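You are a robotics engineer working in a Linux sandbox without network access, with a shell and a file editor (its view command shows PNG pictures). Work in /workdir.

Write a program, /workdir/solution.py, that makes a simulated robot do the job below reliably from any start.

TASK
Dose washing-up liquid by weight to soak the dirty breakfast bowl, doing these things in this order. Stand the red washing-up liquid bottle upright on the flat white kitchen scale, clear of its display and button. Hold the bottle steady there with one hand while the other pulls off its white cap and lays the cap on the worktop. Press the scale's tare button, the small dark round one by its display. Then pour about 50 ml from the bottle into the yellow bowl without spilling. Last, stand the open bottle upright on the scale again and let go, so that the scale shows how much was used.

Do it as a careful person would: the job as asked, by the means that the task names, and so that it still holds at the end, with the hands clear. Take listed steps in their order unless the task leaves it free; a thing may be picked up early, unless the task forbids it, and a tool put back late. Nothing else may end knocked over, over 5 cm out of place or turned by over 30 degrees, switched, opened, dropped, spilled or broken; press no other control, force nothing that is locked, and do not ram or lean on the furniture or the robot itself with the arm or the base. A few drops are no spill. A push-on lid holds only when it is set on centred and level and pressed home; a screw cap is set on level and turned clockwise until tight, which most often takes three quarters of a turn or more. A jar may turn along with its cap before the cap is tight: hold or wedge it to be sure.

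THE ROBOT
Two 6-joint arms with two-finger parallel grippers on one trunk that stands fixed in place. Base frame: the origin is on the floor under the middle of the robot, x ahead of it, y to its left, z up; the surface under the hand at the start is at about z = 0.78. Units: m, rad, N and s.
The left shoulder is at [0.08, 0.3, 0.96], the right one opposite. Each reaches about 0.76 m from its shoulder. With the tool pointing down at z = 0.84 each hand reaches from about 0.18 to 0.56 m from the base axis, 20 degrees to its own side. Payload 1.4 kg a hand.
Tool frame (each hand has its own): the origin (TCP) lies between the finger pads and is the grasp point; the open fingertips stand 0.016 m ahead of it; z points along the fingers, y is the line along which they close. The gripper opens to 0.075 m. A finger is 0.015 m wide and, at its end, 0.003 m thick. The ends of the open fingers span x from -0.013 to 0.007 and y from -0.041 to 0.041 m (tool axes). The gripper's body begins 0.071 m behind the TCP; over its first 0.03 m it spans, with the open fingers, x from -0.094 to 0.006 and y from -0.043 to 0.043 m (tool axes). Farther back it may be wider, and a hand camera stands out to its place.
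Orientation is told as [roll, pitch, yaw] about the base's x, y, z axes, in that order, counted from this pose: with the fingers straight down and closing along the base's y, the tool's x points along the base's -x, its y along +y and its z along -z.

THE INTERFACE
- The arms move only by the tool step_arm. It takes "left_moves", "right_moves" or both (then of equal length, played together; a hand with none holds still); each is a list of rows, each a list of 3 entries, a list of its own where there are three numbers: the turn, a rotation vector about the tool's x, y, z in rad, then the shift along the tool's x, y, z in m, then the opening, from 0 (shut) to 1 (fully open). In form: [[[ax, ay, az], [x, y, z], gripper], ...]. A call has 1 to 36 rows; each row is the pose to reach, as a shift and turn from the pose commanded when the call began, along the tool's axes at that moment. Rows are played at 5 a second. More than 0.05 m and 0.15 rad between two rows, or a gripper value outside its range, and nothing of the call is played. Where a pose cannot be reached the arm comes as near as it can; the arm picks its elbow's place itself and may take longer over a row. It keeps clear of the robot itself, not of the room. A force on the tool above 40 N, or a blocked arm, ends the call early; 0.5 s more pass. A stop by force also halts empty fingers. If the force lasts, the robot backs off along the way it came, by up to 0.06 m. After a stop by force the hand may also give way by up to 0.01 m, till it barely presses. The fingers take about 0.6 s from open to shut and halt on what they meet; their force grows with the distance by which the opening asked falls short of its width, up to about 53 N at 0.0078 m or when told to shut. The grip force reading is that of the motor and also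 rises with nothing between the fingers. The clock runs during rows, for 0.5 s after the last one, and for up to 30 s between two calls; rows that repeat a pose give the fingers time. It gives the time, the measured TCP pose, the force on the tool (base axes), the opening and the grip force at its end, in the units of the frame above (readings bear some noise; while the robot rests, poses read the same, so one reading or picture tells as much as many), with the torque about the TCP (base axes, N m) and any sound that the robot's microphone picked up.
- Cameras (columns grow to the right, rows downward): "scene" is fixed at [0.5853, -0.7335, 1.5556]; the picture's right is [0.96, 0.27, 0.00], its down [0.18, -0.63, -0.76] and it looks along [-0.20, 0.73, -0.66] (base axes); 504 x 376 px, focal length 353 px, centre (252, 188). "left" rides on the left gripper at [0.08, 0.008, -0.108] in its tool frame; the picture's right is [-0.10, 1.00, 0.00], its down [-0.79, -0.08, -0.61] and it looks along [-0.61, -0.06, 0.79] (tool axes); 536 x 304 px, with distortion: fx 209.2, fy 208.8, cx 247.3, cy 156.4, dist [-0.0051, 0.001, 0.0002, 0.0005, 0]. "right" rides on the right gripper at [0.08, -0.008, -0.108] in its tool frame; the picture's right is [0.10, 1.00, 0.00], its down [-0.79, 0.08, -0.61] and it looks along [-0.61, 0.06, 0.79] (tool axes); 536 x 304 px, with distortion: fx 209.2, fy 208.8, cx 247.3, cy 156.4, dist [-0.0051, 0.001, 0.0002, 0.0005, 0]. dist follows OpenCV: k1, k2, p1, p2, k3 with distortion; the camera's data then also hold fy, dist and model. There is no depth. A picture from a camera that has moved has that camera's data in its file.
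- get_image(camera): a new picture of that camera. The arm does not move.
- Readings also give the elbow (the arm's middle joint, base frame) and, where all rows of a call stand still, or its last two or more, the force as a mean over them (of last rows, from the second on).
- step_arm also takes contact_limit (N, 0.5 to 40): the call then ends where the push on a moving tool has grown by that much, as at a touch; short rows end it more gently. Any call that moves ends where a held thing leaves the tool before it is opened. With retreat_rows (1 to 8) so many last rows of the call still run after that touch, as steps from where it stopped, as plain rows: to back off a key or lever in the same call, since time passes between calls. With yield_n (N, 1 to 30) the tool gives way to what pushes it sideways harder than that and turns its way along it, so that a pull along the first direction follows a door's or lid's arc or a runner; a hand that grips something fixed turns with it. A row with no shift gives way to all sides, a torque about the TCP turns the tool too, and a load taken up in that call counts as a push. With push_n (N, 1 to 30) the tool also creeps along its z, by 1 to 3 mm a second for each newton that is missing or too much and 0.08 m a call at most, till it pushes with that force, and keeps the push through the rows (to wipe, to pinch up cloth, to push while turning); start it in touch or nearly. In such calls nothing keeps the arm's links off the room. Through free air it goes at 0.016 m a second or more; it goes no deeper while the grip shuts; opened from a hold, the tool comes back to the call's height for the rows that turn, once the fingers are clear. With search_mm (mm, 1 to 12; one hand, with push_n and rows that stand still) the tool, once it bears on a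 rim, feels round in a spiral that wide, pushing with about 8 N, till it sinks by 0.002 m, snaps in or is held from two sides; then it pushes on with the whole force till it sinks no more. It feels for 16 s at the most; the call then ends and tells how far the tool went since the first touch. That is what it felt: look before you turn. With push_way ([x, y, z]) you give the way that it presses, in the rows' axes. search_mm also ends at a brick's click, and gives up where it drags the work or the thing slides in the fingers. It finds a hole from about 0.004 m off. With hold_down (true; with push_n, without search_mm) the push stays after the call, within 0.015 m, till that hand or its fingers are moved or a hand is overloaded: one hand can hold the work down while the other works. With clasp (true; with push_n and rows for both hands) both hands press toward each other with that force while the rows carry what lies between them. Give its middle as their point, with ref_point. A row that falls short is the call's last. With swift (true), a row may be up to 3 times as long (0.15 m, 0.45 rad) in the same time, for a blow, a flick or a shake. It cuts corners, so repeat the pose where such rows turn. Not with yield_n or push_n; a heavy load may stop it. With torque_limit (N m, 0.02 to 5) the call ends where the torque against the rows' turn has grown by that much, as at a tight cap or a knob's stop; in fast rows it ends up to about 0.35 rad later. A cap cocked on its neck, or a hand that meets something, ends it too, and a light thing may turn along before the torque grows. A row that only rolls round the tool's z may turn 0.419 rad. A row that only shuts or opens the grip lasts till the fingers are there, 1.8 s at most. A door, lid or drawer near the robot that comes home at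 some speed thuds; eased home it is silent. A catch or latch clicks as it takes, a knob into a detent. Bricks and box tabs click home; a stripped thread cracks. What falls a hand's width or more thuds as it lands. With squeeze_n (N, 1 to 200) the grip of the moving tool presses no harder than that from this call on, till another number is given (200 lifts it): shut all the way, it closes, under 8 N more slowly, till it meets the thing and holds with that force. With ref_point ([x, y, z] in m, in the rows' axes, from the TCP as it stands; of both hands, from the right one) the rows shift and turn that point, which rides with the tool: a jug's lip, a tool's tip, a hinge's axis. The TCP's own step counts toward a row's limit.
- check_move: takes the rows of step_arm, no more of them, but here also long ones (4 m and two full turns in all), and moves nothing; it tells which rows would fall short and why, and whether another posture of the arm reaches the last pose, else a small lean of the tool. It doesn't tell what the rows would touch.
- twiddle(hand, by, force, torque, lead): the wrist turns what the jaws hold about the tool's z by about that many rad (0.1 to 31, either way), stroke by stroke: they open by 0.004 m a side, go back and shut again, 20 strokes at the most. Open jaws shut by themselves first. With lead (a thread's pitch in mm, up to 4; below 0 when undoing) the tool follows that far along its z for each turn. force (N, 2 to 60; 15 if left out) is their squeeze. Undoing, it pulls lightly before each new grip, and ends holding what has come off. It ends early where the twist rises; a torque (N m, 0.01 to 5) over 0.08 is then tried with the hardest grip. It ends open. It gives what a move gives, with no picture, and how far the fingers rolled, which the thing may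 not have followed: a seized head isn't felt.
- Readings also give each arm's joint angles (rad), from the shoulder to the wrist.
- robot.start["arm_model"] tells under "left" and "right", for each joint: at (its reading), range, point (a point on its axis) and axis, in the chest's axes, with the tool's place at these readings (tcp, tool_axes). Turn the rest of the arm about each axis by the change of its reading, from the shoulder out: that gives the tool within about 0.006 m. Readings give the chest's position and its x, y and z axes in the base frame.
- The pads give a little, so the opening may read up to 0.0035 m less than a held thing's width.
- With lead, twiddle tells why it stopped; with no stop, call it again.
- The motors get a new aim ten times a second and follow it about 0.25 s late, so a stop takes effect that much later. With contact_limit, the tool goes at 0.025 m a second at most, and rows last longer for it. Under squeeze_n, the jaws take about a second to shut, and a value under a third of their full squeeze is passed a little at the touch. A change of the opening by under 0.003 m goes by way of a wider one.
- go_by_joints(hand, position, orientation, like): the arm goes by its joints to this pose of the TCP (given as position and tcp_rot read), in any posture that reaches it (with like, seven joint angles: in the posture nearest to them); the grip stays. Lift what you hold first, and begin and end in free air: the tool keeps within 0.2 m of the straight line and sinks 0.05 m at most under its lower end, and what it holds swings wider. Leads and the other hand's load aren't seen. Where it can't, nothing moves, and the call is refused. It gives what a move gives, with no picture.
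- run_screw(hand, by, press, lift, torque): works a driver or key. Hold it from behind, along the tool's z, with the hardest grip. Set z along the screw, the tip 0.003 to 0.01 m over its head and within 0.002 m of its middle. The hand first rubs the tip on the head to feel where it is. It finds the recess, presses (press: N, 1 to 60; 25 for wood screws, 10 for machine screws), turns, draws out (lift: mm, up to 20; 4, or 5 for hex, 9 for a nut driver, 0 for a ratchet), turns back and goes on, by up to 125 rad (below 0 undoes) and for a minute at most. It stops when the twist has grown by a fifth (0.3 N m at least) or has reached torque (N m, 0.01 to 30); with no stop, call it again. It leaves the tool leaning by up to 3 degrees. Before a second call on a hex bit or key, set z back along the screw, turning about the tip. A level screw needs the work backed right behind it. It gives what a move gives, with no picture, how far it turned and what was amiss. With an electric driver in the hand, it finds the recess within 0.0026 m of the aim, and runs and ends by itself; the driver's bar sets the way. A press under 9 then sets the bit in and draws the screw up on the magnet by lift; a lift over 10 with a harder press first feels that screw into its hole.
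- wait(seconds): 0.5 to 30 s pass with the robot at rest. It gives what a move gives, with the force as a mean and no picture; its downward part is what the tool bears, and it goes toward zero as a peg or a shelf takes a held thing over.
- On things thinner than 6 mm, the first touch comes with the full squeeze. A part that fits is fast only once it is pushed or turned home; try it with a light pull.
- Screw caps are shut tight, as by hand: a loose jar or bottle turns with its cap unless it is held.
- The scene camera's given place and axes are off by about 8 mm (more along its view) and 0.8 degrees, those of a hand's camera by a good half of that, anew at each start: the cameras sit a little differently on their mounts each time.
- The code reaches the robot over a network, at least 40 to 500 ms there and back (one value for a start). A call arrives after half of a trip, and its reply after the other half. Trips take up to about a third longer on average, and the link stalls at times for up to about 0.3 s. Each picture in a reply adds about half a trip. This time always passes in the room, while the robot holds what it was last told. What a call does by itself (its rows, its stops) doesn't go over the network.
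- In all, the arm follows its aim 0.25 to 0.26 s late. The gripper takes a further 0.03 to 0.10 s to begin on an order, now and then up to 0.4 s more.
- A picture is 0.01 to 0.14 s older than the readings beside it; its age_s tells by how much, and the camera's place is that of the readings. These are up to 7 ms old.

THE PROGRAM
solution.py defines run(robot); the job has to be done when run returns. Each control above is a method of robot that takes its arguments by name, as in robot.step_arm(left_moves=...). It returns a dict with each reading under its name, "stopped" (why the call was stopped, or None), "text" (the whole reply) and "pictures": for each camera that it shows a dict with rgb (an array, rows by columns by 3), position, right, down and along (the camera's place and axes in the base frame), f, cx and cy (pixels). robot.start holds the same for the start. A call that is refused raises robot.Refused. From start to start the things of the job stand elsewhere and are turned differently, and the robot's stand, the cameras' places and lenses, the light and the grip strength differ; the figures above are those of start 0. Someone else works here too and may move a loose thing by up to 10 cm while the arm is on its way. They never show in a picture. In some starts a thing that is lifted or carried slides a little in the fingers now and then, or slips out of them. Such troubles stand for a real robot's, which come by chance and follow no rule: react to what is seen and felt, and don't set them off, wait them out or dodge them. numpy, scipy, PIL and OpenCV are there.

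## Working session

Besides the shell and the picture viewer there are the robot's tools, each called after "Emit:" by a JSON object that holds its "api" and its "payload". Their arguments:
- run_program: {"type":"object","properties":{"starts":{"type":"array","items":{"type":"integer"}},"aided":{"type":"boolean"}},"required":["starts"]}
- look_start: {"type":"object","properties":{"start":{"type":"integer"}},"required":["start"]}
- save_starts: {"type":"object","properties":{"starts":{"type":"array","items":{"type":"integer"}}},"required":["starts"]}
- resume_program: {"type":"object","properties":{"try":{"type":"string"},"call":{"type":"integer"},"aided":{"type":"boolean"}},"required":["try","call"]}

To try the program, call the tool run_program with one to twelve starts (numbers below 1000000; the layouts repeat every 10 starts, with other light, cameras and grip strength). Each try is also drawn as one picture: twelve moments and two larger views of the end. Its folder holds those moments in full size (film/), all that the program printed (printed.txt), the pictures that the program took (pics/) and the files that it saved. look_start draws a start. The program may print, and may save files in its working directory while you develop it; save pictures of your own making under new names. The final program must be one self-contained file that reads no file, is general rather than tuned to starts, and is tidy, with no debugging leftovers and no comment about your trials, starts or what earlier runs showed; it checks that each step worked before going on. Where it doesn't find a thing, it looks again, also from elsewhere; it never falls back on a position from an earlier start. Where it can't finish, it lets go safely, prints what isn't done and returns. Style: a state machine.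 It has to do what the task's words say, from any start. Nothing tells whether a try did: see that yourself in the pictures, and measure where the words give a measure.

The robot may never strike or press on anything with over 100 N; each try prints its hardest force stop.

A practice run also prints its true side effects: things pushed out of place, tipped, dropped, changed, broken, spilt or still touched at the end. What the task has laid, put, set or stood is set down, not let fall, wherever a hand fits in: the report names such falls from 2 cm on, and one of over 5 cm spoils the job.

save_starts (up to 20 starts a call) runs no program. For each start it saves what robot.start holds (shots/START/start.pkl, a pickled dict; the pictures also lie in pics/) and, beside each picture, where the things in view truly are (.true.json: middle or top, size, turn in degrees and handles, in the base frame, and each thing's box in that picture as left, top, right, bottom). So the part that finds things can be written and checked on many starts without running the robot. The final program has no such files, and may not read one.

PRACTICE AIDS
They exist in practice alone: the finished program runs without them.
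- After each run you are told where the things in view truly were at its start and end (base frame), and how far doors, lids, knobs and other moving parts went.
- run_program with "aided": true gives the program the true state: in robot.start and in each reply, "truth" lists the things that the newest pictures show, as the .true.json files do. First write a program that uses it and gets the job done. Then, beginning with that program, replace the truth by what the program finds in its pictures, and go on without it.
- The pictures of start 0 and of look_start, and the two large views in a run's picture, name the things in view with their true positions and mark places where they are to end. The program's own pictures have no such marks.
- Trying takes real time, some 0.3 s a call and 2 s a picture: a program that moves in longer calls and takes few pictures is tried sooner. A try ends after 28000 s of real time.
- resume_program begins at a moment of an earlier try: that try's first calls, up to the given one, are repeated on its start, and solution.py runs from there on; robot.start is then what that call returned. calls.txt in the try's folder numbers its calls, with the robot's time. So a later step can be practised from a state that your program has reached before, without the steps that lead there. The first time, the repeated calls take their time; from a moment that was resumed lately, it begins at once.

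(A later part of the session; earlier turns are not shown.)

```bash
cd /workdir && ls . src dev runs && cat src/a_head.py src/b_geom.py
```

```text
.:
__pycache__
dev
pics
runs
shots
solution.py
src
start0

dev:
a.png
am.py
b.png
bot2.py
bot3.py
cam.py
e1.py
e2.py
e3.py
e4.py
e5.py
e6.py
e7.py
g1.py
kin.py
ld.py
lib0.py
mk.sh
mk2.sh
mont.py
ov0.png
ov12.png
ov18.png
ov2.py
ov6.png
overview.py
plan.py
t1.py
t10.py
t11.py
t12.py
t13.py
t14.py
t15.py
t16.py
t17.py
t2.py
t3.py
t4.py
t5.py
t6.py
t7.py
t8.py
t9.py
vis.py
wrap.py

runs:
002_start4
003_start4
004_start4
005_start14
006_start14
007_start14
008_start14
009_start14
010_start0
010_start1
010_start11
010_start2
010_start3
010_start5
010_start6
010_start7
010_start8
010_start9

src:
a_head.py
b_geom.py
c_view.py
d_find.py
e_arm.py
"""Dose washing-up liquid into the breakfast bowl, by weight.

The job is a state machine (class Job).  The left hand stands the bottle on the
scale and holds it there; the right hand uncaps it, tares the scale, pours and
puts the bottle back.  Things are found by fitting their known shapes to the
pictures, and each is looked at again just before it is touched.
"""
import copy

import cv2
import numpy as np
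from scipy.optimize import least_squares, minimize
from scipy.spatial.transform import Rotation

DEG = np.pi / 180
UP = np.array([0.0, 0.0, 1.0])

# Shapes of the things, in metres.
WORKTOP = 0.78
BOTTLE_PROFILE = np.array([(0.004, 0.0325), (0.146, 0.0325), (0.171, 0.027), (0.189, 0.014), (0.21, 0.014)])
BOTTLE_WIDTH, BOTTLE_HEIGHT, BOTTLE_WEIGHT_N = 0.065, 0.21, 2.4
LABEL_SPAN = (0.033, 0.138)
CAP_WIDTH, CAP_EDGE, CAP_GRIP_HEIGHT = 0.034, 0.196, 0.207
BOWL_RADIUS, BOWL_HEIGHT = 0.075, 0.068
POOL_VOLUMES = np.array([(0, 0), (0.02, 4), (0.034, 18), (0.06, 110)])
SCALE_TOP = WORKTOP + 0.018
# Parts of the scale, from the middle of its display; x runs along the lettering.
DISPLAY_HALF = np.array([0.0302, 0.012])
BUTTON, BUTTON_RADIUS = np.array([0.055, 0.0, 0.003]), 0.009
PAN, PAN_HALF = np.array([0.0, 0.104, 0.0]), 0.07
SCALE_MIDDLE, SCALE_HALF = np.array([0.0, 0.086, 0.0]), np.array([0.085, 0.11])


# ---------------------------------------------------------------- geometry

def unit(v):
    v = np.asarray(v, float)
    return v / np.maximum(np.linalg.norm(v, axis=-1, keepdims=True), 1e-12)


def heading(angle):
    """Level unit vector(s) at this angle from the base's x."""
    return np.stack([np.cos(angle), np.sin(angle), np.zeros_like(angle)], -1)


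def at_height(point, z):
    return np.array([point[0], point[1], z])


def turn(vector):
    """Rotation matrix of a rotation vector."""
    return cv2.Rodrigues(np.array(vector, float))[0]


def turn_vector(matrix):
    return Rotation.from_matrix(matrix).as_rotvec()


def turn_between(a, b):
    normal = np.cross(a, b)
    return turn(unit(normal) * np.arctan2(np.linalg.norm(normal), a @ b))


FINGERS_DOWN = np.diag([-1.0, 1.0, -1.0])


def aim(yaw, dip, roll=0.0):
    """Tool axes with the fingers heading along yaw, dipped below the level."""
    return turn([0, 0, yaw]) @ turn([0, dip - np.pi / 2, 0]) @ FINGERS_DOWN @ turn([0, 0, roll])


def grid(*axes):
    return np.stack(np.meshgrid(*axes, indexing="ij"), -1)


def gap_between(a, b):
    """Least distance between two sets of spheres (x, y, z, radius)."""
    return (np.linalg.norm(a[:, None, :3] - b[None, :, :3], axis=2) - a[:, None, 3] - b[None, :, 3]).min()


def bottle_spheres(foot, axis=UP):
    sizes = ((0.034, 0.034), (0.07, 0.034), (0.11, 0.034), (0.148, 0.034), (0.2, 0.019))
    return np.array([np.r_[foot + height * axis, radius] for height, radius in sizes])


def bowl_spheres(rim):
    ring = rim - 0.02 * UP + (BOWL_RADIUS - 0.02) * heading(np.arange(0, 360, 30) * DEG)
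    return np.c_[np.vstack([ring, rim - 0.02 * UP]), np.full(13, 0.028)]


HAND_SPHERES = np.array(
    [(x, side * y, z, radius) for side in (1, -1) for x, y, z, radius in (
        (0, 0.04, 0.012, 0.004), (-0.01, 0.055, -0.05, 0.015), (-0.085, 0.055, -0.068, 0.012),
        (-0.05, 0.05, -0.072, 0.015))]
    + [(-0.01, 0, -0.08, 0.018), (-0.085, 0, -0.074, 0.011), (-0.075, 0, -0.09, 0.022), (-0.044, 0, -0.11, 0.035),
       (-0.044, 0, -0.16, 0.04), (0.08, 0, -0.11, 0.02), (0.03, 0, -0.125, 0.012)])


class Kinematics:
    """Closed-form model of one arm: yaw, shoulder, elbow, wrist pitch, wrist bend, roll."""

    def __init__(self, model, chest):
        joints = [0, 1, 3, 4, 5, 6]
        reading, limits, axis = (np.array(model[key])[joints] for key in ("at", "range", "axis"))
        point = np.array(model["point"])[joints] + chest
        tcp, axes = np.array(model["tcp"]) + chest, np.array(model["tool_axes"]).T
        wrist = point[5] + axis[5] * ((point[4] - point[5]) @ axis[5])
        self.root = at_height(point[0], point[1][2])
        self.links = np.linalg.norm(np.diff([self.root, *point[1:4], wrist], axis=0), axis=1)
        self.wrist_in_tool = axes.T @ (wrist - tcp)
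        offset = np.r_[0, reading[1:4] - self.solve(tcp, axes)[1:4], np.pi / 2, 0]
        self.low, self.high = limits[:, 0] - offset, limits[:, 1] - offset
        self.low[0], self.high[0], self.low[2] = -2.5, 2.5, 0.2

    def solve(self, position, axes):
        """Joint angles for a tool pose, or None where it is too far."""
        reach, upper, fore, hand = self.links
        wrist = position + axes @ self.wrist_in_tool - self.root
        yaw = np.arctan2(wrist[1], wrist[0])
        local = turn([0, 0, -yaw]) @ axes
        pitch = (np.arctan2(local[0, 2], local[2, 2]) + 1) % (2 * np.pi) - 1
        bend = np.arcsin(np.clip(local[1, 2], -1, 1))
        rest = turn([bend, 0, 0]) @ turn([0, -pitch, 0]) @ local
        out, up = np.hypot(*wrist[:2]) - reach - hand * np.sin(pitch), wrist[2] - hand * np.cos(pitch)
        cosine = (out ** 2 + up ** 2 - upper ** 2 - fore ** 2) / (2 * upper * fore)
        if abs(cosine) > 1:
            return None
        elbow = np.arccos(cosine)
        shoulder = np.arctan2(out, up) - np.arctan2(fore * np.sin(elbow), upper + fore * cosine)
        return np.array([yaw, shoulder, elbow, pitch - shoulder - elbow, bend, np.arctan2(rest[1, 0], rest[0, 0])])

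    def chain(self, q):
        """Places of shoulder, elbow and both wrist joints, and the tool's pose."""
        angles = np.r_[np.pi / 2, np.cumsum(q[1:4])][:, None]
        steps = self.links[:, None] * (np.sin(angles) * heading(q[0]) + np.cos(angles) * UP)
        joints = self.root + np.cumsum(steps, axis=0)
        axes = turn([0, 0, q[0]]) @ turn([0, angles[3, 0], 0]) @ turn([-q[4], 0, 0]) @ turn([0, 0, q[5]])
        return joints, joints[3] - axes @ self.wrist_in_tool, axes

    def pose(self, q):
        return self.chain(q)[1:]

    def margin(self, q):
        """Angle left to the nearest joint limit."""
        return -1.0 if q is None else min((q - self.low).min(), (self.high - q).min())

    def spheres(self, q):
        joints, position, axes = self.chain(q)
        limbs = [a + (b - a) * t for a, b in (joints[:2], joints[1:3]) for t in (0.25, 0.5, 0.75, 1)]
        motor = joints[3] + 0.07 * np.cross(unit(joints[3] - joints[2]), heading(q[0] + np.pi / 2))
        return np.vstack([np.c_[position + HAND_SPHERES[:, :3] @ axes.T, HAND_SPHERES[:, 3]],
                          np.c_[limbs + [motor], np.full(9, 0.042)]])

    def preload(self, q, lift):
        """Angles to command so that the soft joints rest at q while lifting this many newtons."""
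        stiffness = np.array([80.0, 80.0, 80.0, 10.0, 10.0, 10.0])
        lever = (np.array([self.pose(q + step)[0][2] for step in 1e-5 * np.eye(6)]) - self.pose(q)[0][2]) / 1e-5
        return np.clip(q + lever * lift / stiffness, self.low + 0.005, self.high - 0.005)

    def bearing(self, point):
        return np.arctan2(point[1] - self.root[1], point[0] - self.root[0])
```

```bash
cd /workdir && cat src/c_view.py src/d_find.py
```

```text
# ---------------------------------------------------------------- pictures

class View:
    """A white-balanced picture with its camera; `hidden` marks the pixels that the robot covers."""

    def __init__(self, picture):
        rgb = np.asarray(picture["rgb"], np.float32)
        pale = rgb.min(2) * (rgb.max(2) < 252)
        white = np.median(rgb[pale >= np.percentile(pale, 85)], axis=0) + 1
        self.rgb = np.minimum(rgb * (white.min() / white), 255 * white.min() / white.max())
        self.place = np.array(picture["position"], float)
        self.axes = Rotation.from_matrix(np.array([picture[k] for k in ("right", "down", "along")]).T).as_matrix()
        self.focal = np.array([picture["f"], picture.get("fy", picture["f"])])
        self.centre = np.array([picture["cx"], picture["cy"]]) - 0.5
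        self.distortion = picture.get("dist", [0.0] * 5)
        self.hidden = np.zeros(self.rgb.shape[:2], np.float32)

    def project(self, points):
        local = (points - self.place) @ self.axes
        x, y = np.moveaxis(local[..., :2] / np.maximum(local[..., 2:], 1e-3), -1, 0)
        k1, k2, p1, p2, _ = self.distortion
        x, y = np.clip(x, -9, 9), np.clip(y, -9, 9)
        r2 = np.minimum(x * x + y * y, 3)
        gain = 1 + k1 * r2 + k2 * r2 * r2
        bent = [x * gain + 2 * p1 * x * y + p2 * (r2 + 2 * x * x), y * gain + p1 * (r2 + 2 * y * y) + 2 * p2 * x * y]
        return np.stack(bent, -1) * self.focal + self.centre

    def shows(self, pixels):
        size = np.array(self.rgb.shape[1::-1])
        return ((pixels > 2) & (pixels < size - 3)).all(-1) & (sample(self.hidden, pixels) < 0.5)

    def moved(self, shift, rotation=(0, 0, 0)):
        view = copy.copy(self)
        view.place, view.axes = self.place + shift, turn(rotation) @ self.axes
        return view

    def hide_own_hand(self, position, axes, gap):
        finger = 1e-3 * np.array([(6, 0, 16), (6, 3.5, 16), (-9, 0, 12), (6, 8, -11), (6, 26, -52), (6, 26, -65),
                                  (-45, 0, -40), (-45, 26, -65), (6, 0, -65), (-45, 0, -65)]) + [0, gap / 2, 0]
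        body = grid([0.006, -0.06], [-0.043, 0.043], [-0.062, -0.085]).reshape(-1, 3)
        for part in (finger, finger * [1, -1, 1], body):
            outline = cv2.convexHull(self.project(position + part @ axes.T).round().astype(np.int32))
            cv2.fillConvexPoly(self.hidden, outline, 1)
            cv2.polylines(self.hidden, [outline], True, 1, 7)

    def hide_spheres(self, spheres):
        depths = (spheres[:, :3] - self.place) @ self.axes[:, 2]
        for pixel, radius, depth in zip(self.project(spheres[:, :3]), spheres[:, 3], depths):
            if depth > 0.1:
                cv2.circle(self.hidden, (int(pixel[0]), int(pixel[1])), int(self.focal[0] * radius / depth), 1, -1)


def sample(image, pixels):
    """Bilinear values of an image at an array of pixel places."""
    flat = pixels.reshape(-1, 2)
    padded = np.zeros((-(-len(flat) // 1024) * 1024, 2), np.float32)
    padded[:len(flat)] = flat
    values = cv2.remap(image, padded.reshape(-1, 1024, 2), None, cv2.INTER_LINEAR, borderMode=cv2.BORDER_REPLICATE)
    return values.reshape((-1,) + image.shape[2:])[:len(flat)].reshape(pixels.shape[:-1] + image.shape[2:])


def find_edges(image, pixels, normals, reach, sign=0):
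    """The strongest edge along each normal (rising, falling or either), and its contrast."""
    offsets = np.arange(-reach - 1, reach + 1.01, 0.25)
    profile = sample(image, pixels[:, None] + offsets[None, :, None] * normals[:, None])
    step, offsets = profile[:, 8:] - profile[:, :-8], offsets[4:-4]
    step = np.reshape(sign, (-1, 1)) * step if np.any(sign) else np.sqrt((step ** 2).reshape(step.shape[:2] + (-1,)).mean(2))
    best = (step * (1 - 0.3 * (offsets / reach) ** 2)).argmax(1)
    contrast = step[np.arange(len(step)), best] * ((best > 0) & (best < len(offsets) - 1))
    return pixels + offsets[best][:, None] * normals, contrast


def softened(misses):
    """Misses scaled so that stray large ones count little in a least-squares fit."""
    return np.sign(misses) * np.sqrt(np.log1p(misses ** 2))


def fit_outline(view, outline, spread, passes):
    """Fit a shape's parameters to the edges in a picture.

    outline(x) gives points of the shape's contour and their outward directions, and spread how far each
    parameter may stray from zero.  Each pass is a function that finds edges near the projected contour.
    Blur may push all edges outward alike, which is fitted too.
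    Returns the parameters, which points lie on an edge, and which are in sight.
    """
    def misses(x):
        return ((view.project(outline(x[:-1])[0]) - edges) * normals).sum(1) + x[-1]

    x = np.zeros(len(spread) + 1)
    for number, search in enumerate(passes):
        points, outward = outline(x[:-1])
        pixels = view.project(points)
        normals, in_sight = unit(view.project(points + 1e-4 * outward) - pixels), view.shows(pixels)
        edges, usable = search(pixels, normals)
        usable = usable & in_sight & view.shows(edges)
        noise, bleed = (0.4, 0.1) if number >= len(passes) - 2 else (1.5, 0.5)
        scales = np.r_[spread, bleed]
        x = least_squares(lambda x: np.r_[softened(misses(x)[usable] / noise), x / scales], x,
                          x_scale=scales, ftol=1e-4).x
        fit_outline.dbg=(view.project(outline(x[:-1])[0]),edges,usable,x)
    return x[:-1], usable & (np.abs(misses(x)) < 1.0), in_sight


def edge_search(image, reach, sign, least):
    def search(pixels, normals):
        edges, contrast = find_edges(image, pixels, normals, reach, sign)
        return edges, contrast > least
    return search


def seen_mean(view, values, pixels):
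    """Mean of the values whose pixels are in sight (over the last axis), and their share."""
    seen = view.shows(pixels)
    return (values * seen).sum(-1) / np.maximum(seen.sum(-1), 1), seen.mean(-1)


def fit_mount(view, position, axes):
    """Shift and turn (tool axes) of a hand camera on its mount, from the outline of the open fingers."""
    view = copy.copy(view)
    view.place, view.axes = axes.T @ (view.place - position), axes.T @ view.axes
    outline = np.array([((6, 41.6, 11), (6, 45.5, -11.2)), ((6, 45.5, -11.2), (6, 62.3, -51)),
                        ((6, 62.7, -55), (6, 62.5, -63)), ((-27, 37.5, -15), (-12, 37.5, 4.5))]) * 1e-3
    points, normals = [], []
    for side in (1, -1):
        for a, b in outline * [1, side, 1]:
            along = unit(view.project(b) - view.project(a))
            points += [a + share * (b - a) for share in (0.15, 0.38, 0.62, 0.85)]
            normals += [side * np.array([along[1], -along[0]])] * 4
        points += [[0.006, side * 0.0393, 0.016]] * 3
        normals += [[0.0, -1.0]] * 3
    points, normals, grey = np.array(points), np.array(normals), view.rgb.mean(2)
    shifts = 1e-3 * grid(np.arange(-12, 13, 1.5), np.arange(-12, 13, 1.5), np.arange(-18, 19, 2)).reshape(-1, 3)
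    shifts = shifts @ view.axes.T
    pixels, levelled = view.project(points[None] - shifts[:, None]), np.clip(grey, 30, 130)
    scores = (sample(levelled, pixels + 3 * normals) - sample(levelled, pixels - 3 * normals)).mean(1)
    mount = np.r_[shifts[scores.argmax()], 0, 0, 0]

    def misses(x):
        return ((view.moved(x[:3], x[3:]).project(points) - edges) * normals).sum(1)[contrast > 15]

    for reach in (5, 3):
        edges, contrast = find_edges(grey, view.moved(mount[:3], mount[3:]).project(points), normals, reach, 1)
        mount = least_squares(lambda x: np.r_[misses(x) / 0.5, x[:3] / 0.008, x[3:] / 0.003], mount,
                              loss="soft_l1", x_scale=0.003).x
    return mount if (np.abs(misses(mount)) < 1).sum() > 0.5 * len(points) else None


# ---------------------------------------------------------------- finding things

def places_near(view, point, radius, step, slack):
    """Places to try around a point, also higher and lower by as much as a camera off by `slack` rad errs."""
    offsets = grid(*[np.arange(-radius, radius + step / 2, step)] * 2, [0]).reshape(-1, 3)
    level = point + offsets[np.linalg.norm(offsets, axis=1) <= radius]
    layers = round(slack * np.linalg.norm(point - view.place) / (1.5 * step))
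    return np.vstack([level + 1.5 * step * layer * UP for layer in range(-layers, layers + 1)])


def redness(view):
    red, green, blue = np.moveaxis(view.rgb, 2, 0)
    return (red - np.maximum(green, 2 * green - blue)) / (red + 30)


def yellowness(view):
    red, green, blue = np.moveaxis(view.rgb, 2, 0)
    return (np.minimum(np.minimum(red, green), 2 * green - 0.85 * red) - blue) / (green + 30)


def blueness(view):
    red, _, blue = np.moveaxis(view.rgb, 2, 0)
    return (blue - red) / (blue + red + 60)


def bottle_contour(view, foot, axis, heights, sides):
    """Points where the sight lines graze a bottle, and the outward directions there."""
    radius = np.interp(heights, *BOTTLE_PROFILE.T)
    slope = (np.interp(heights + 1e-4, *BOTTLE_PROFILE.T) - radius) / 1e-4
    centres = foot[..., None, :] + heights[:, None] * axis
    along = (view.place - centres) @ axis
    across = view.place - centres - along[..., None] * axis
    cosine = np.clip((radius + slope * along) / np.linalg.norm(across, axis=-1), -0.95, 0.95)[..., None]
    radial = cosine * unit(across) + sides[:, None] * np.sqrt(1 - cosine ** 2) * np.cross(axis, unit(across))
    return centres + radius[:, None] * radial, radial - slope[:, None] * axis


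def bottle_front(view, foot, axis, height, radius, angles):
    """Points of a circle round a bottle's axis, at these angles from the side that faces the camera."""
    across = unit(np.cross(axis, view.place - foot))[..., None, :]
    angles = np.array(angles)[:, None] * DEG
    return foot[..., None, :] + height * axis + radius * (
        np.cos(angles) * np.cross(across, axis) + np.sin(angles) * across)


def score_bottles(view, feet, axis):
    """How well a bottle at each of these places explains the red in a picture (1 at best)."""
    def front(*circles):
        return np.concatenate([bottle_front(view, feet, axis, *circle, (-55, 0, 55)) for circle in circles], 1)

    def mean(image, points):
        pixels = view.project(points)
        return seen_mean(view, sample(image, pixels), pixels)

    red = cv2.blur(redness(view), (3, 3))
    heights = np.tile([0.01, 0.03, 0.07, 0.11, 0.14, 0.16, 0.175], 2)
    contour, outward = bottle_contour(view, feet, axis, heights, np.repeat([1, -1], 7))
    pale_foot, foot_seen = mean(np.clip((0.35 - red) / 0.3, 0, 1), front((0.008, 0.032), (0.022, 0.032)))
    pale_top, top_seen = mean(np.clip((0.45 - red) / 0.2, 0, 1), front((0.147, 0.032), (0.16, 0.03), (0.172, 0.026)))
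    stray = np.clip(red / 0.55, 0, 1) ** 2
    beside, _ = mean(stray, contour + 0.012 * outward)
    beyond, _ = mean(stray, front((-0.012, 0.042), (0.225, -0.015)))
    in_sight = np.interp(foot_seen + top_seen, [0.3, 0.8, 2], [0, 0.75, 1])
    return (1 - np.hypot(pale_foot, pale_top) - 1.2 * beside - 0.8 * beyond) * in_sight


def fit_bottle(view, foot, axis=UP, capped=False):
    """The foot and axis that match the bottle's outline, or None.  With capped, the cap's lower edge counts too."""
    heights = np.r_[np.arange(0.008, 0.145, 0.005), np.arange(0.149, 0.17, 0.003), np.arange(0.173, 0.188, 0.002)]
    heights, sides = np.tile(heights, 2), np.repeat([1, -1], len(heights))
    ends = [(0.001, 0.031, -1)] + [(CAP_EDGE, 0.015, 1)] * capped
    angles = np.linspace(-40, 40, 8)
    plain = np.r_[(heights < LABEL_SPAN[0]) | (heights > LABEL_SPAN[1]), np.ones(len(ends) * len(angles), bool)]
    sideways = unit(np.cross(axis, view.place - foot))
    middle = foot + 0.12 * axis

    def placed(x):
        leaning = unit(axis + x[3] * sideways + x[4] * np.cross(axis, sideways))
        return middle + x[:3] - 0.12 * leaning, leaning

    def outline(x):
        foot, axis = placed(x)
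        parts = [bottle_contour(view, foot, axis, heights, sides)]
        parts += [(bottle_front(view, foot, axis, height, radius, angles), np.tile(way * axis, (len(angles), 1)))
                  for height, radius, way in ends]
        return [np.vstack(part) for part in zip(*parts)]

    red = np.clip(redness(view), 0, 0.5)
    reach = max(4, round(0.014 * view.focal[0] / np.linalg.norm(middle - view.place)))
    passes = [edge_search(red, r, -1, np.where(plain, 0.04, 0.12)) for r in (reach, 4)]
    passes += [edge_search(view.rgb, r, 0, np.where(plain, 8, 14)) for r in (3, 2)]
    x, matched, in_sight = fit_outline(view, outline, np.array([0.02, 0.02, 0.02, 0.06, 0.02]), passes)
    fit_bottle.q = (matched & plain).sum(), (in_sight & plain).sum()
    return placed(x) if (matched & plain).sum() >= max(16, 0.5 * (in_sight & plain).sum()) else None


def find_bottle(view, near, radius, slack=0.03, capped=False):
    """Foot and axis of the bottle standing within this radius of a place, or None."""
    feet = places_near(view, near, radius, 0.01, slack)
    scores = score_bottles(view, feet, UP) - np.abs(feet[:, 2] - near[2])
    return fit_bottle(view, feet[scores.argmax()], UP, capped) if scores.max() > 0.4 else None


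def find_bowl(view, near, radius, slack=0.03):
    """Middle of the rim of the bowl standing within this radius of a place, or None."""
    rims = places_near(view, at_height(near, WORKTOP + BOWL_HEIGHT), radius, 0.01, slack)
    ring = heading(np.arange(0, 360, 18) * DEG)
    soft = cv2.blur(np.clip(np.maximum(yellowness(view), blueness(view) - 0.08), -0.03, 0.25), (3, 3))
    inner, beside, below = (view.project(rims[:, None] + BOWL_RADIUS * scale * ring - drop * UP)
                            for scale, drop in ((0.88, 0), (1.15, 0), (1.15, 0.6 * BOWL_HEIGHT)))
    step = sample(soft, inner) - np.minimum(sample(soft, beside), sample(soft, below))
    scores, share = seen_mean(view, np.clip(step / 0.05, -0.3, 1) + step, inner)
    scores *= np.interp(share, [0.25, 0.5, 1], [0, 0.85, 1])
    find_bowl.q = scores.max()
    return fit_bowl(view, rims[scores.argmax()]) if scores.max() > 0.55 else None


def fit_bowl(view, rim):
    """The middle of the rim, from where the lining meets the yellow wall (near side) or the worktop (far side)."""
    ring = heading(np.arange(0, 360, 5) * DEG)
    sight = unit(view.place - rim - BOWL_RADIUS * ring)
    near_side = (sight * ring).sum(1) > 0.15 * sight[:, 2]
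    radii = np.where(near_side, BOWL_RADIUS - 0.004, BOWL_RADIUS)[:, None]
    yellow = np.clip(yellowness(view), -0.02, 0.5)
    reach = max(4, round(0.016 * view.focal[0] / np.linalg.norm(rim - view.place)))
    passes = [edge_search(yellow, r, np.where(near_side, 1, -1), 0.025) for r in (reach, 4, 3, 2)]
    x, matched, in_sight = fit_outline(
        view, lambda x: (rim + x[:3] + radii * ring @ turn([x[3], x[4], 0]).T, ring),
        np.array([0.02, 0.02, 0.02, 0.03, 0.03]), passes)
    return rim + x[:3] if matched.sum() >= max(26, 0.6 * in_sight.sum()) else None


class Scale:
    """Where the scale stands: the middle of its display, and its axes."""

    def __init__(self, display, axes):
        self.display, self.axes = display, axes

    def at(self, local):
        return self.display + local @ self.axes.T


def find_scale(view, near, radius, yaws=np.arange(-180, 180, 10) * DEG):
    """The scale whose green display and dark button lie within this radius of a place, or None."""
    step, half = 0.003, 26
    span = np.arange(-round(radius / step) - half, round(radius / step) + half + 1) * step
    places = at_height(near, SCALE_TOP) + grid(span, span, [0])[:, :, 0]
    pixels = view.project(places)
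    colour, seen = np.log(sample(view.rgb, pixels) + 20), view.shows(pixels).astype(np.float32)
    features = np.dstack([colour.mean(2), 4 * (colour[..., 1] - colour[..., ::2].mean(2))]) * seen[..., None]
    filling = cv2.blur(features, (21, 21)) / np.maximum(cv2.blur(seen, (21, 21)), 1e-3)[..., None]
    features += filling * (1 - seen[..., None])
    in_sight = cv2.blur(seen, (25, 25))[half:-half, half:-half] > 0.55
    patch, middle = grid(*[np.arange(-half, half + 1) * step] * 2, [0])[:, :, 0], np.array([0.02, 0, 0])
    best = 0.55, None
    for yaw in yaws:
        axes = turn([0, 0, yaw])
        local = (patch @ axes + middle)[..., :2]
        display = (np.abs(local) < DISPLAY_HALF).all(-1)
        button = np.linalg.norm(local - BUTTON[:2], axis=-1) < BUTTON_RADIUS + 0.001
        window = ((np.abs(local - [0.012, 0.012]) < [0.068, 0.032]).all(-1))[..., None].astype(np.float32)
        pattern = cv2.GaussianBlur(np.dstack([-0.4 * display - 0.8 * button, 0.3 * display]), (0, 0), 1.2)
        pattern = ((pattern - (pattern * window).sum((0, 1)) / window.sum()) * window).astype(np.float32)
        total, squares = (cv2.filter2D(f, -1, window)[half:-half, half:-half] for f in (features, features ** 2))
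        variation = np.sqrt(np.maximum((squares - total ** 2 / window.sum()).sum(2), 0) + 0.003 * window.sum())
        scores = cv2.matchTemplate(features, pattern, cv2.TM_CCORR) / (variation * np.linalg.norm(pattern)) * in_sight
        spot = np.unravel_index(scores.argmax(), scores.shape)
        if scores[spot] > best[0]:
            best = scores[spot], Scale(places[half:, half:][spot] - axes @ middle, axes)
    find_scale.score = best[0]
    return best[1]


def fit_panel(view, scale):
    """The scale's place from the outlines of its display and button in a close picture, or None."""
    shares = np.linspace(-0.85, 0.85, 9)
    sides = np.array([(1, 0), (-1, 0), (0, 1), (0, -1)])
    border = np.array([[*(side + share * side[::-1]) * DISPLAY_HALF, 0] for side in sides for share in shares])
    ring = heading(np.arange(0, 360, 15) * DEG)
    facing = ring @ scale.axes.T @ (view.place - scale.at(BUTTON)) > 0
    points = np.vstack([border, BUTTON + BUTTON_RADIUS * ring - facing[:, None] * BUTTON[2] * UP])
    outward = np.vstack([np.c_[np.repeat(sides, len(shares), axis=0), np.zeros(len(border))], ring])
    on_button = np.arange(len(points)) >= len(border)

    grey = view.rgb[..., ::2].mean(2)
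    backdrop = np.percentile(sample(grey, view.project(scale.at(0.8 * border))), 60)
    unlettered = np.maximum(grey, backdrop)

    def search_within(reach):
        def search(pixels, normals):
            frame, frame_contrast = find_edges(unlettered, pixels, normals, reach, 1)
            disc, disc_contrast = find_edges(grey, pixels, normals, reach, 1)
            return np.where(on_button[:, None], disc, frame), np.where(on_button, disc_contrast > 25, frame_contrast > 5)
        return search

    def placed(x):
        return Scale(scale.display + x[:3], turn(x[3:]) @ scale.axes)

    x, matched, _ = fit_outline(view, lambda x: (placed(x).at(points), outward @ placed(x).axes.T),
                                np.array([0.01, 0.01, 0.01, 0.03, 0.03, 0.1]),
                                [search_within(reach) for reach in (7, 5, 3, 2)])
    fit_panel.q = matched[on_button].sum(), matched[~on_button].sum()
    return placed(x) if matched[on_button].sum() >= 12 and matched[~on_button].sum() >= 12 else None


def pool_volume(view, rim):
    """Millilitres in the bowl, from the radius of the blue pool; None where the pool cannot be made out."""
    def seen_over_rim(points):
        crossing = points + (view.place - points) * (rim[2] - points[..., 2:]) / (view.place[2] - points[..., 2:])
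        return np.linalg.norm(crossing - rim, axis=-1) < BOWL_RADIUS - 0.007

    step, level = 0.001, rim - 0.052 * UP
    places = level + grid(*[np.arange(-0.06, 0.06, step)] * 2, [0])[:, :, 0]
    pixels = view.project(places)
    blue = (sample(blueness(view), pixels) > 0.05) & seen_over_rim(places)
    blue = cv2.morphologyEx(blue.astype(np.uint8), cv2.MORPH_OPEN, np.ones((5, 5), np.uint8))
    floor = np.linalg.norm(places - level, axis=-1) < 0.03
    if (view.shows(pixels) & seen_over_rim(places))[floor].mean() < 0.6:
        return None
    if not blue.any():
        return 0.0
    hull = cv2.convexHull(places[blue > 0][:, :2].astype(np.float32))
    radius, centre = np.sqrt(cv2.contourArea(hull) / np.pi), places[blue > 0].mean(0)
    pool_volume.q = radius, 0, 0
    if radius > 0.028:
        ring = heading(np.arange(0, 360, 6) * DEG)
        least = np.where(seen_over_rim(centre + (radius + 0.001) * ring), 12, np.inf)
        passes = [edge_search(view.rgb[..., 0].copy(), reach, 1, least) for reach in (7, 4, 3, 2)]
        x, matched, _ = fit_outline(view, lambda x: (centre + [x[0], x[1], 0] + (radius + x[2]) * ring, ring),
                                    np.full(3, 0.01), passes)
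        if matched.sum() < 24:
            return None
        pool_volume.q = radius, radius + x[2], matched.sum()
        radius += x[2]
    return float(np.interp(radius, *POOL_VOLUMES.T))
```

```bash
cd /workdir && cat src/e_arm.py dev/wrap.py dev/mk2.sh dev/ld.py
```

```text
# ---------------------------------------------------------------- arms

class Setback(Exception):
    """A step did not go as planned."""


class Arm:
    """One arm: its readings, the pose last commanded, and its ways of moving."""

    def __init__(self, robot, side, readings):
        self.robot, self.side, self.readings = robot, side, readings
        self.model = Kinematics(robot.start["arm_model"][side], np.array(robot.start["chest position"]))
        self.commanded = self.pose
        self.opening = 1.0
        self.load = 0.0
        self.mount = None
        self.other = None

    @property
    def position(self):
        return np.array(self.readings[self.side + "_position"])

    @property
    def pose(self):
        turned = Rotation.from_euler("xyz", self.readings[self.side + "_tcp_rot"]).as_matrix()
        return self.position, turned @ FINGERS_DOWN

    @property
    def gap(self):
        return self.readings[self.side + "_finger_gap"]

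    @property
    def spheres(self):
        return self.model.spheres(self.angles(*self.pose))

    def holds(self, width):
        return self.opening == 0 and abs(self.gap - width) < 0.005

    def angles(self, position, axes):
        q = self.model.solve(position, axes)
        if q is None:
            raise Setback(f"a pose is out of the {self.side} arm's reach")
        return q

    def look(self):
        view = View(self.robot.get_image(camera=self.side)["pictures"][self.side])
        position, axes = self.pose
        if self.mount is None and self.opening == 1:
            self.mount = fit_mount(view, position, axes)
        if self.mount is not None:
            view = view.moved(axes @ self.mount[:3], axes @ self.mount[3:])
        view.hide_own_hand(position, axes, self.gap)
        return view

    def joint_way(self, q, stride=0.04, swing=0.13, start=None):
        """Poses along the straight line in joint space to q."""
        start = self.angles(*self.commanded) if start is None else start
        count = 1
        while True:
            way = [self.model.pose(start + (q - start) * i / count) for i in range(count + 1)]
            excess = max(max(np.linalg.norm(b[0] - a[0]) / stride, np.linalg.norm(turn_vector(a[1].T @ b[1])) / swing)
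                         for a, b in zip(way, way[1:]))
            if excess <= 1:
                return way[1:]
            count = int(count * excess) + 1

    def straight_way(self, position, axes, stride, swing=0.12):
        start, start_axes = self.commanded
        rotation = turn_vector(start_axes.T @ axes)
        count = int(max(np.linalg.norm(position - start) / stride, np.linalg.norm(rotation) / swing)) + 1
        return [(start + (position - start) * share, start_axes @ turn(rotation * share))
                for share in np.arange(1, count + 1) / count]

    def follow(self, way):
        """Play a list of poses, and return what was heard meanwhile."""
        return " ".join(play({self: way[i:i + 36]}) for i in range(0, len(way), 36))

    def shift(self, offset, stride=0.025):
        return self.follow(self.straight_way(self.commanded[0] + offset, self.commanded[1], stride))

    def settle(self, position, axes, tolerance=0.002, stride=0.02, rounds=3):
        """Go straight to a nearby pose, correcting for sag and friction until the readings agree."""
        for _ in range(rounds):
            now, now_axes = self.pose
            goal = self.commanded[0] + position - now, self.commanded[1] @ now_axes.T @ axes
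            self.follow(self.straight_way(*goal, stride))
            if np.linalg.norm(self.position - position) < tolerance:
                break

    def way_to(self, position, axes, lift=None, stride=0.04, swing=0.13):
        """The joint way to rest at a pose while lifting the load, or this many newtons."""
        lift = self.load if lift is None else lift
        return self.joint_way(self.model.preload(self.angles(position, axes), lift), stride, swing)

    def go(self, position, axes, **how):
        return self.follow(self.way_to(position, axes, **how))

    def grip(self, opening):
        self.opening = opening
        return self.follow([self.commanded])

    def rise(self, height):
        """Go straight up, levelling the fingers only as far as the wrist demands."""
        position, axes = self.commanded
        across = heading(self.model.bearing(position) + np.pi / 2)
        way = []
        for z in np.arange(position[2] + 0.02, height + 0.02, 0.02):
            for lean in (0, 0.03, 0.06, 0.09, 0.12):
                pose = at_height(position, z), turn(-lean * across) @ axes
                if self.model.margin(self.model.solve(*pose)) > 0.05:
                    way.append(pose)
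                    axes = pose[1]
                    break
            else:
                break
        self.follow(way)

    def lookout(self, inward=25 * DEG, out=0.2):
        """A pose above everything on the worktop, from which the camera overlooks it."""
        yaw = -inward if self.side == "left" else inward
        return at_height(self.model.root + out * heading(yaw), WORKTOP + 0.3), aim(yaw, 70 * DEG)


def play(ways):
    """Play equally long lists of poses, one for each moving arm, and return what was heard."""
    moves = {}
    for arm, way in ways.items():
        start, axes = arm.commanded
        moves[arm.side + "_moves"] = [[turn_vector(axes.T @ pose[1]).tolist(), (axes.T @ (pose[0] - start)).tolist(),
                                       arm.opening] for pose in way]
    arm = next(iter(ways))
    reply = arm.robot.step_arm(**moves)
    arm.readings.update(reply)
    trouble = reply["stopped"] or ("out of reach" in reply["text"] and "the arm fell short")
    for arm, way in ways.items():
        arm.commanded = arm.pose if trouble else way[-1]
    if trouble:
        raise Setback(trouble)
    return " ".join(line for line in reply["text"].splitlines() if line.startswith("heard"))


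# ---- dev wrapper
import pickle, time
np.set_printoptions(precision=4,suppress=True,linewidth=200)
class Proxy:
    def __init__(s,r):
        s.r=r; s.start=r.start; s.Refused=r.Refused; s.log=[]; s.state={}; s.truth={}; s.n=0; s.note('start',{},r.start)
    def note(s,name,kw,rep):
        s.n+=1; s.state.update({k:v for k,v in rep.items() if k.startswith(('left_','right_','time_s'))}); tr=rep.get('truth')
        for o in ((tr['things'] if isinstance(tr,dict) else tr) if tr else []): s.truth[o['name']]=o
        d=dict(rep); d.update(n=s.n,call=name,kw=kw,state=dict(s.state),known=dict(s.truth)); s.log.append(d); return rep
    def __getattr__(s,name): return lambda **kw: s.note(name,kw,getattr(s.r,name)(**kw))
    def T(s,name,key='centre'): return np.array(s.truth[name][key])
_run=globals().get('main') or run
def run(robot):
    global P
    P=Proxy(robot)
    try: _run(P)
    finally: pickle.dump(P.log,open('log.pkl','wb'))
cd /workdir; cat src/*.py $1 dev/wrap.py > solution.py; python3 -m py_compile solution.py; date
import glob,pickle,sys,time,json,os
for f in sorted(glob.glob('/workdir/src/*.py')): exec(compile(open(f).read(),f,'exec'))
np.set_printoptions(precision=4,suppress=True,linewidth=200)
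def truth(k):
    T={}
    for kk in (k%10,k%10+10):
      for f in glob.glob(f'/workdir/shots/{kk}/pics/*.true.json'):
        d=json.load(open(f)); d=d['things'] if isinstance(d,dict) else d
        for o in d: T[o['name']]=o
    return {n:np.array(T[m]['centre']) for n,m in (('bottle','washing-up liquid bottle'),('bowl','breakfast bowl'),('scale','kitchen scale'))}
def hpose(st,h): return np.array(st[h+'_position']),Rotation.from_euler('xyz',st[h+'_tcp_rot']).as_matrix()@FINGERS_DOWN
_d=pickle.load(open('/workdir/shots/0/start.pkl','rb')); KIN={h:Kinematics(_d['arm_model'][h],np.array([0,0,.96])) for h in('left','right')}
def views(run):
    L=pickle.load(open(f'/workdir/runs/{run}/log.pkl','rb')); mount={}; out=[]
    for i,d in enumerate(L):
        if i==0 or not d.get('pictures'): continue
        for c,pic in d['pictures'].items():
            v=View(pic); st=d['state']
            if c!='scene':
                p,R=hpose(st,c)
                if 'mount' in d and d['mount'][c].any(): mount[c]=d['mount'][c]
                if mount.get(c) is None and st[c+'_finger_gap']>0.074: mount[c]=fit_mount(v,p,R)
                if mount.get(c) is not None: v=v.moved(R@mount[c][:3],R@mount[c][3:])
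                v.hide_own_hand(p,R,st[c+'_finger_gap']); v.tool=(p,R)
            for h in KIN:
                if h!=c: v.hide_spheres(KIN[h].spheres(KIN[h].solve(*hpose(st,h))))
            v.cam=c; v.n=d.get('n',i+1); v.d=d; v.run=run; v.start=int(run.split('start')[1]); out.append(v)
    return out
def draw(img,v,P,col=(0,255,255),closed=True,k=1):
    cv2.polylines(img,[((v.project(P)*k+(k-1)/2)*16).round().astype(np.int32)],closed,col,1,cv2.LINE_AA,4)
def sheet(tiles,cols,f='/workdir/dev/a.png',scale=1):
    H=max(t.shape[0] for t in tiles); W=max(t.shape[1] for t in tiles); S=np.zeros((H*-(-len(tiles)//cols),W*cols,3),np.uint8)
    for i,t in enumerate(tiles):
        t=np.clip(t,0,255).astype(np.uint8); t=t if t.ndim==3 else t[...,None]
        S[i//cols*H:i//cols*H+t.shape[0],i%cols*W:i%cols*W+t.shape[1]]=t
    cv2.imwrite(f,cv2.resize(S,None,fx=scale,fy=scale,interpolation=cv2.INTER_AREA)[...,::-1])
def label(t,s):
    t=np.ascontiguousarray(np.clip(t,0,255).astype(np.uint8)); cv2.putText(t,s,(2,11),0,0.4,(0,0,255),1); return t
G1=[f'010_start{s}' for s in (0,1,2,3,5,6,7,8,9,11)]
```

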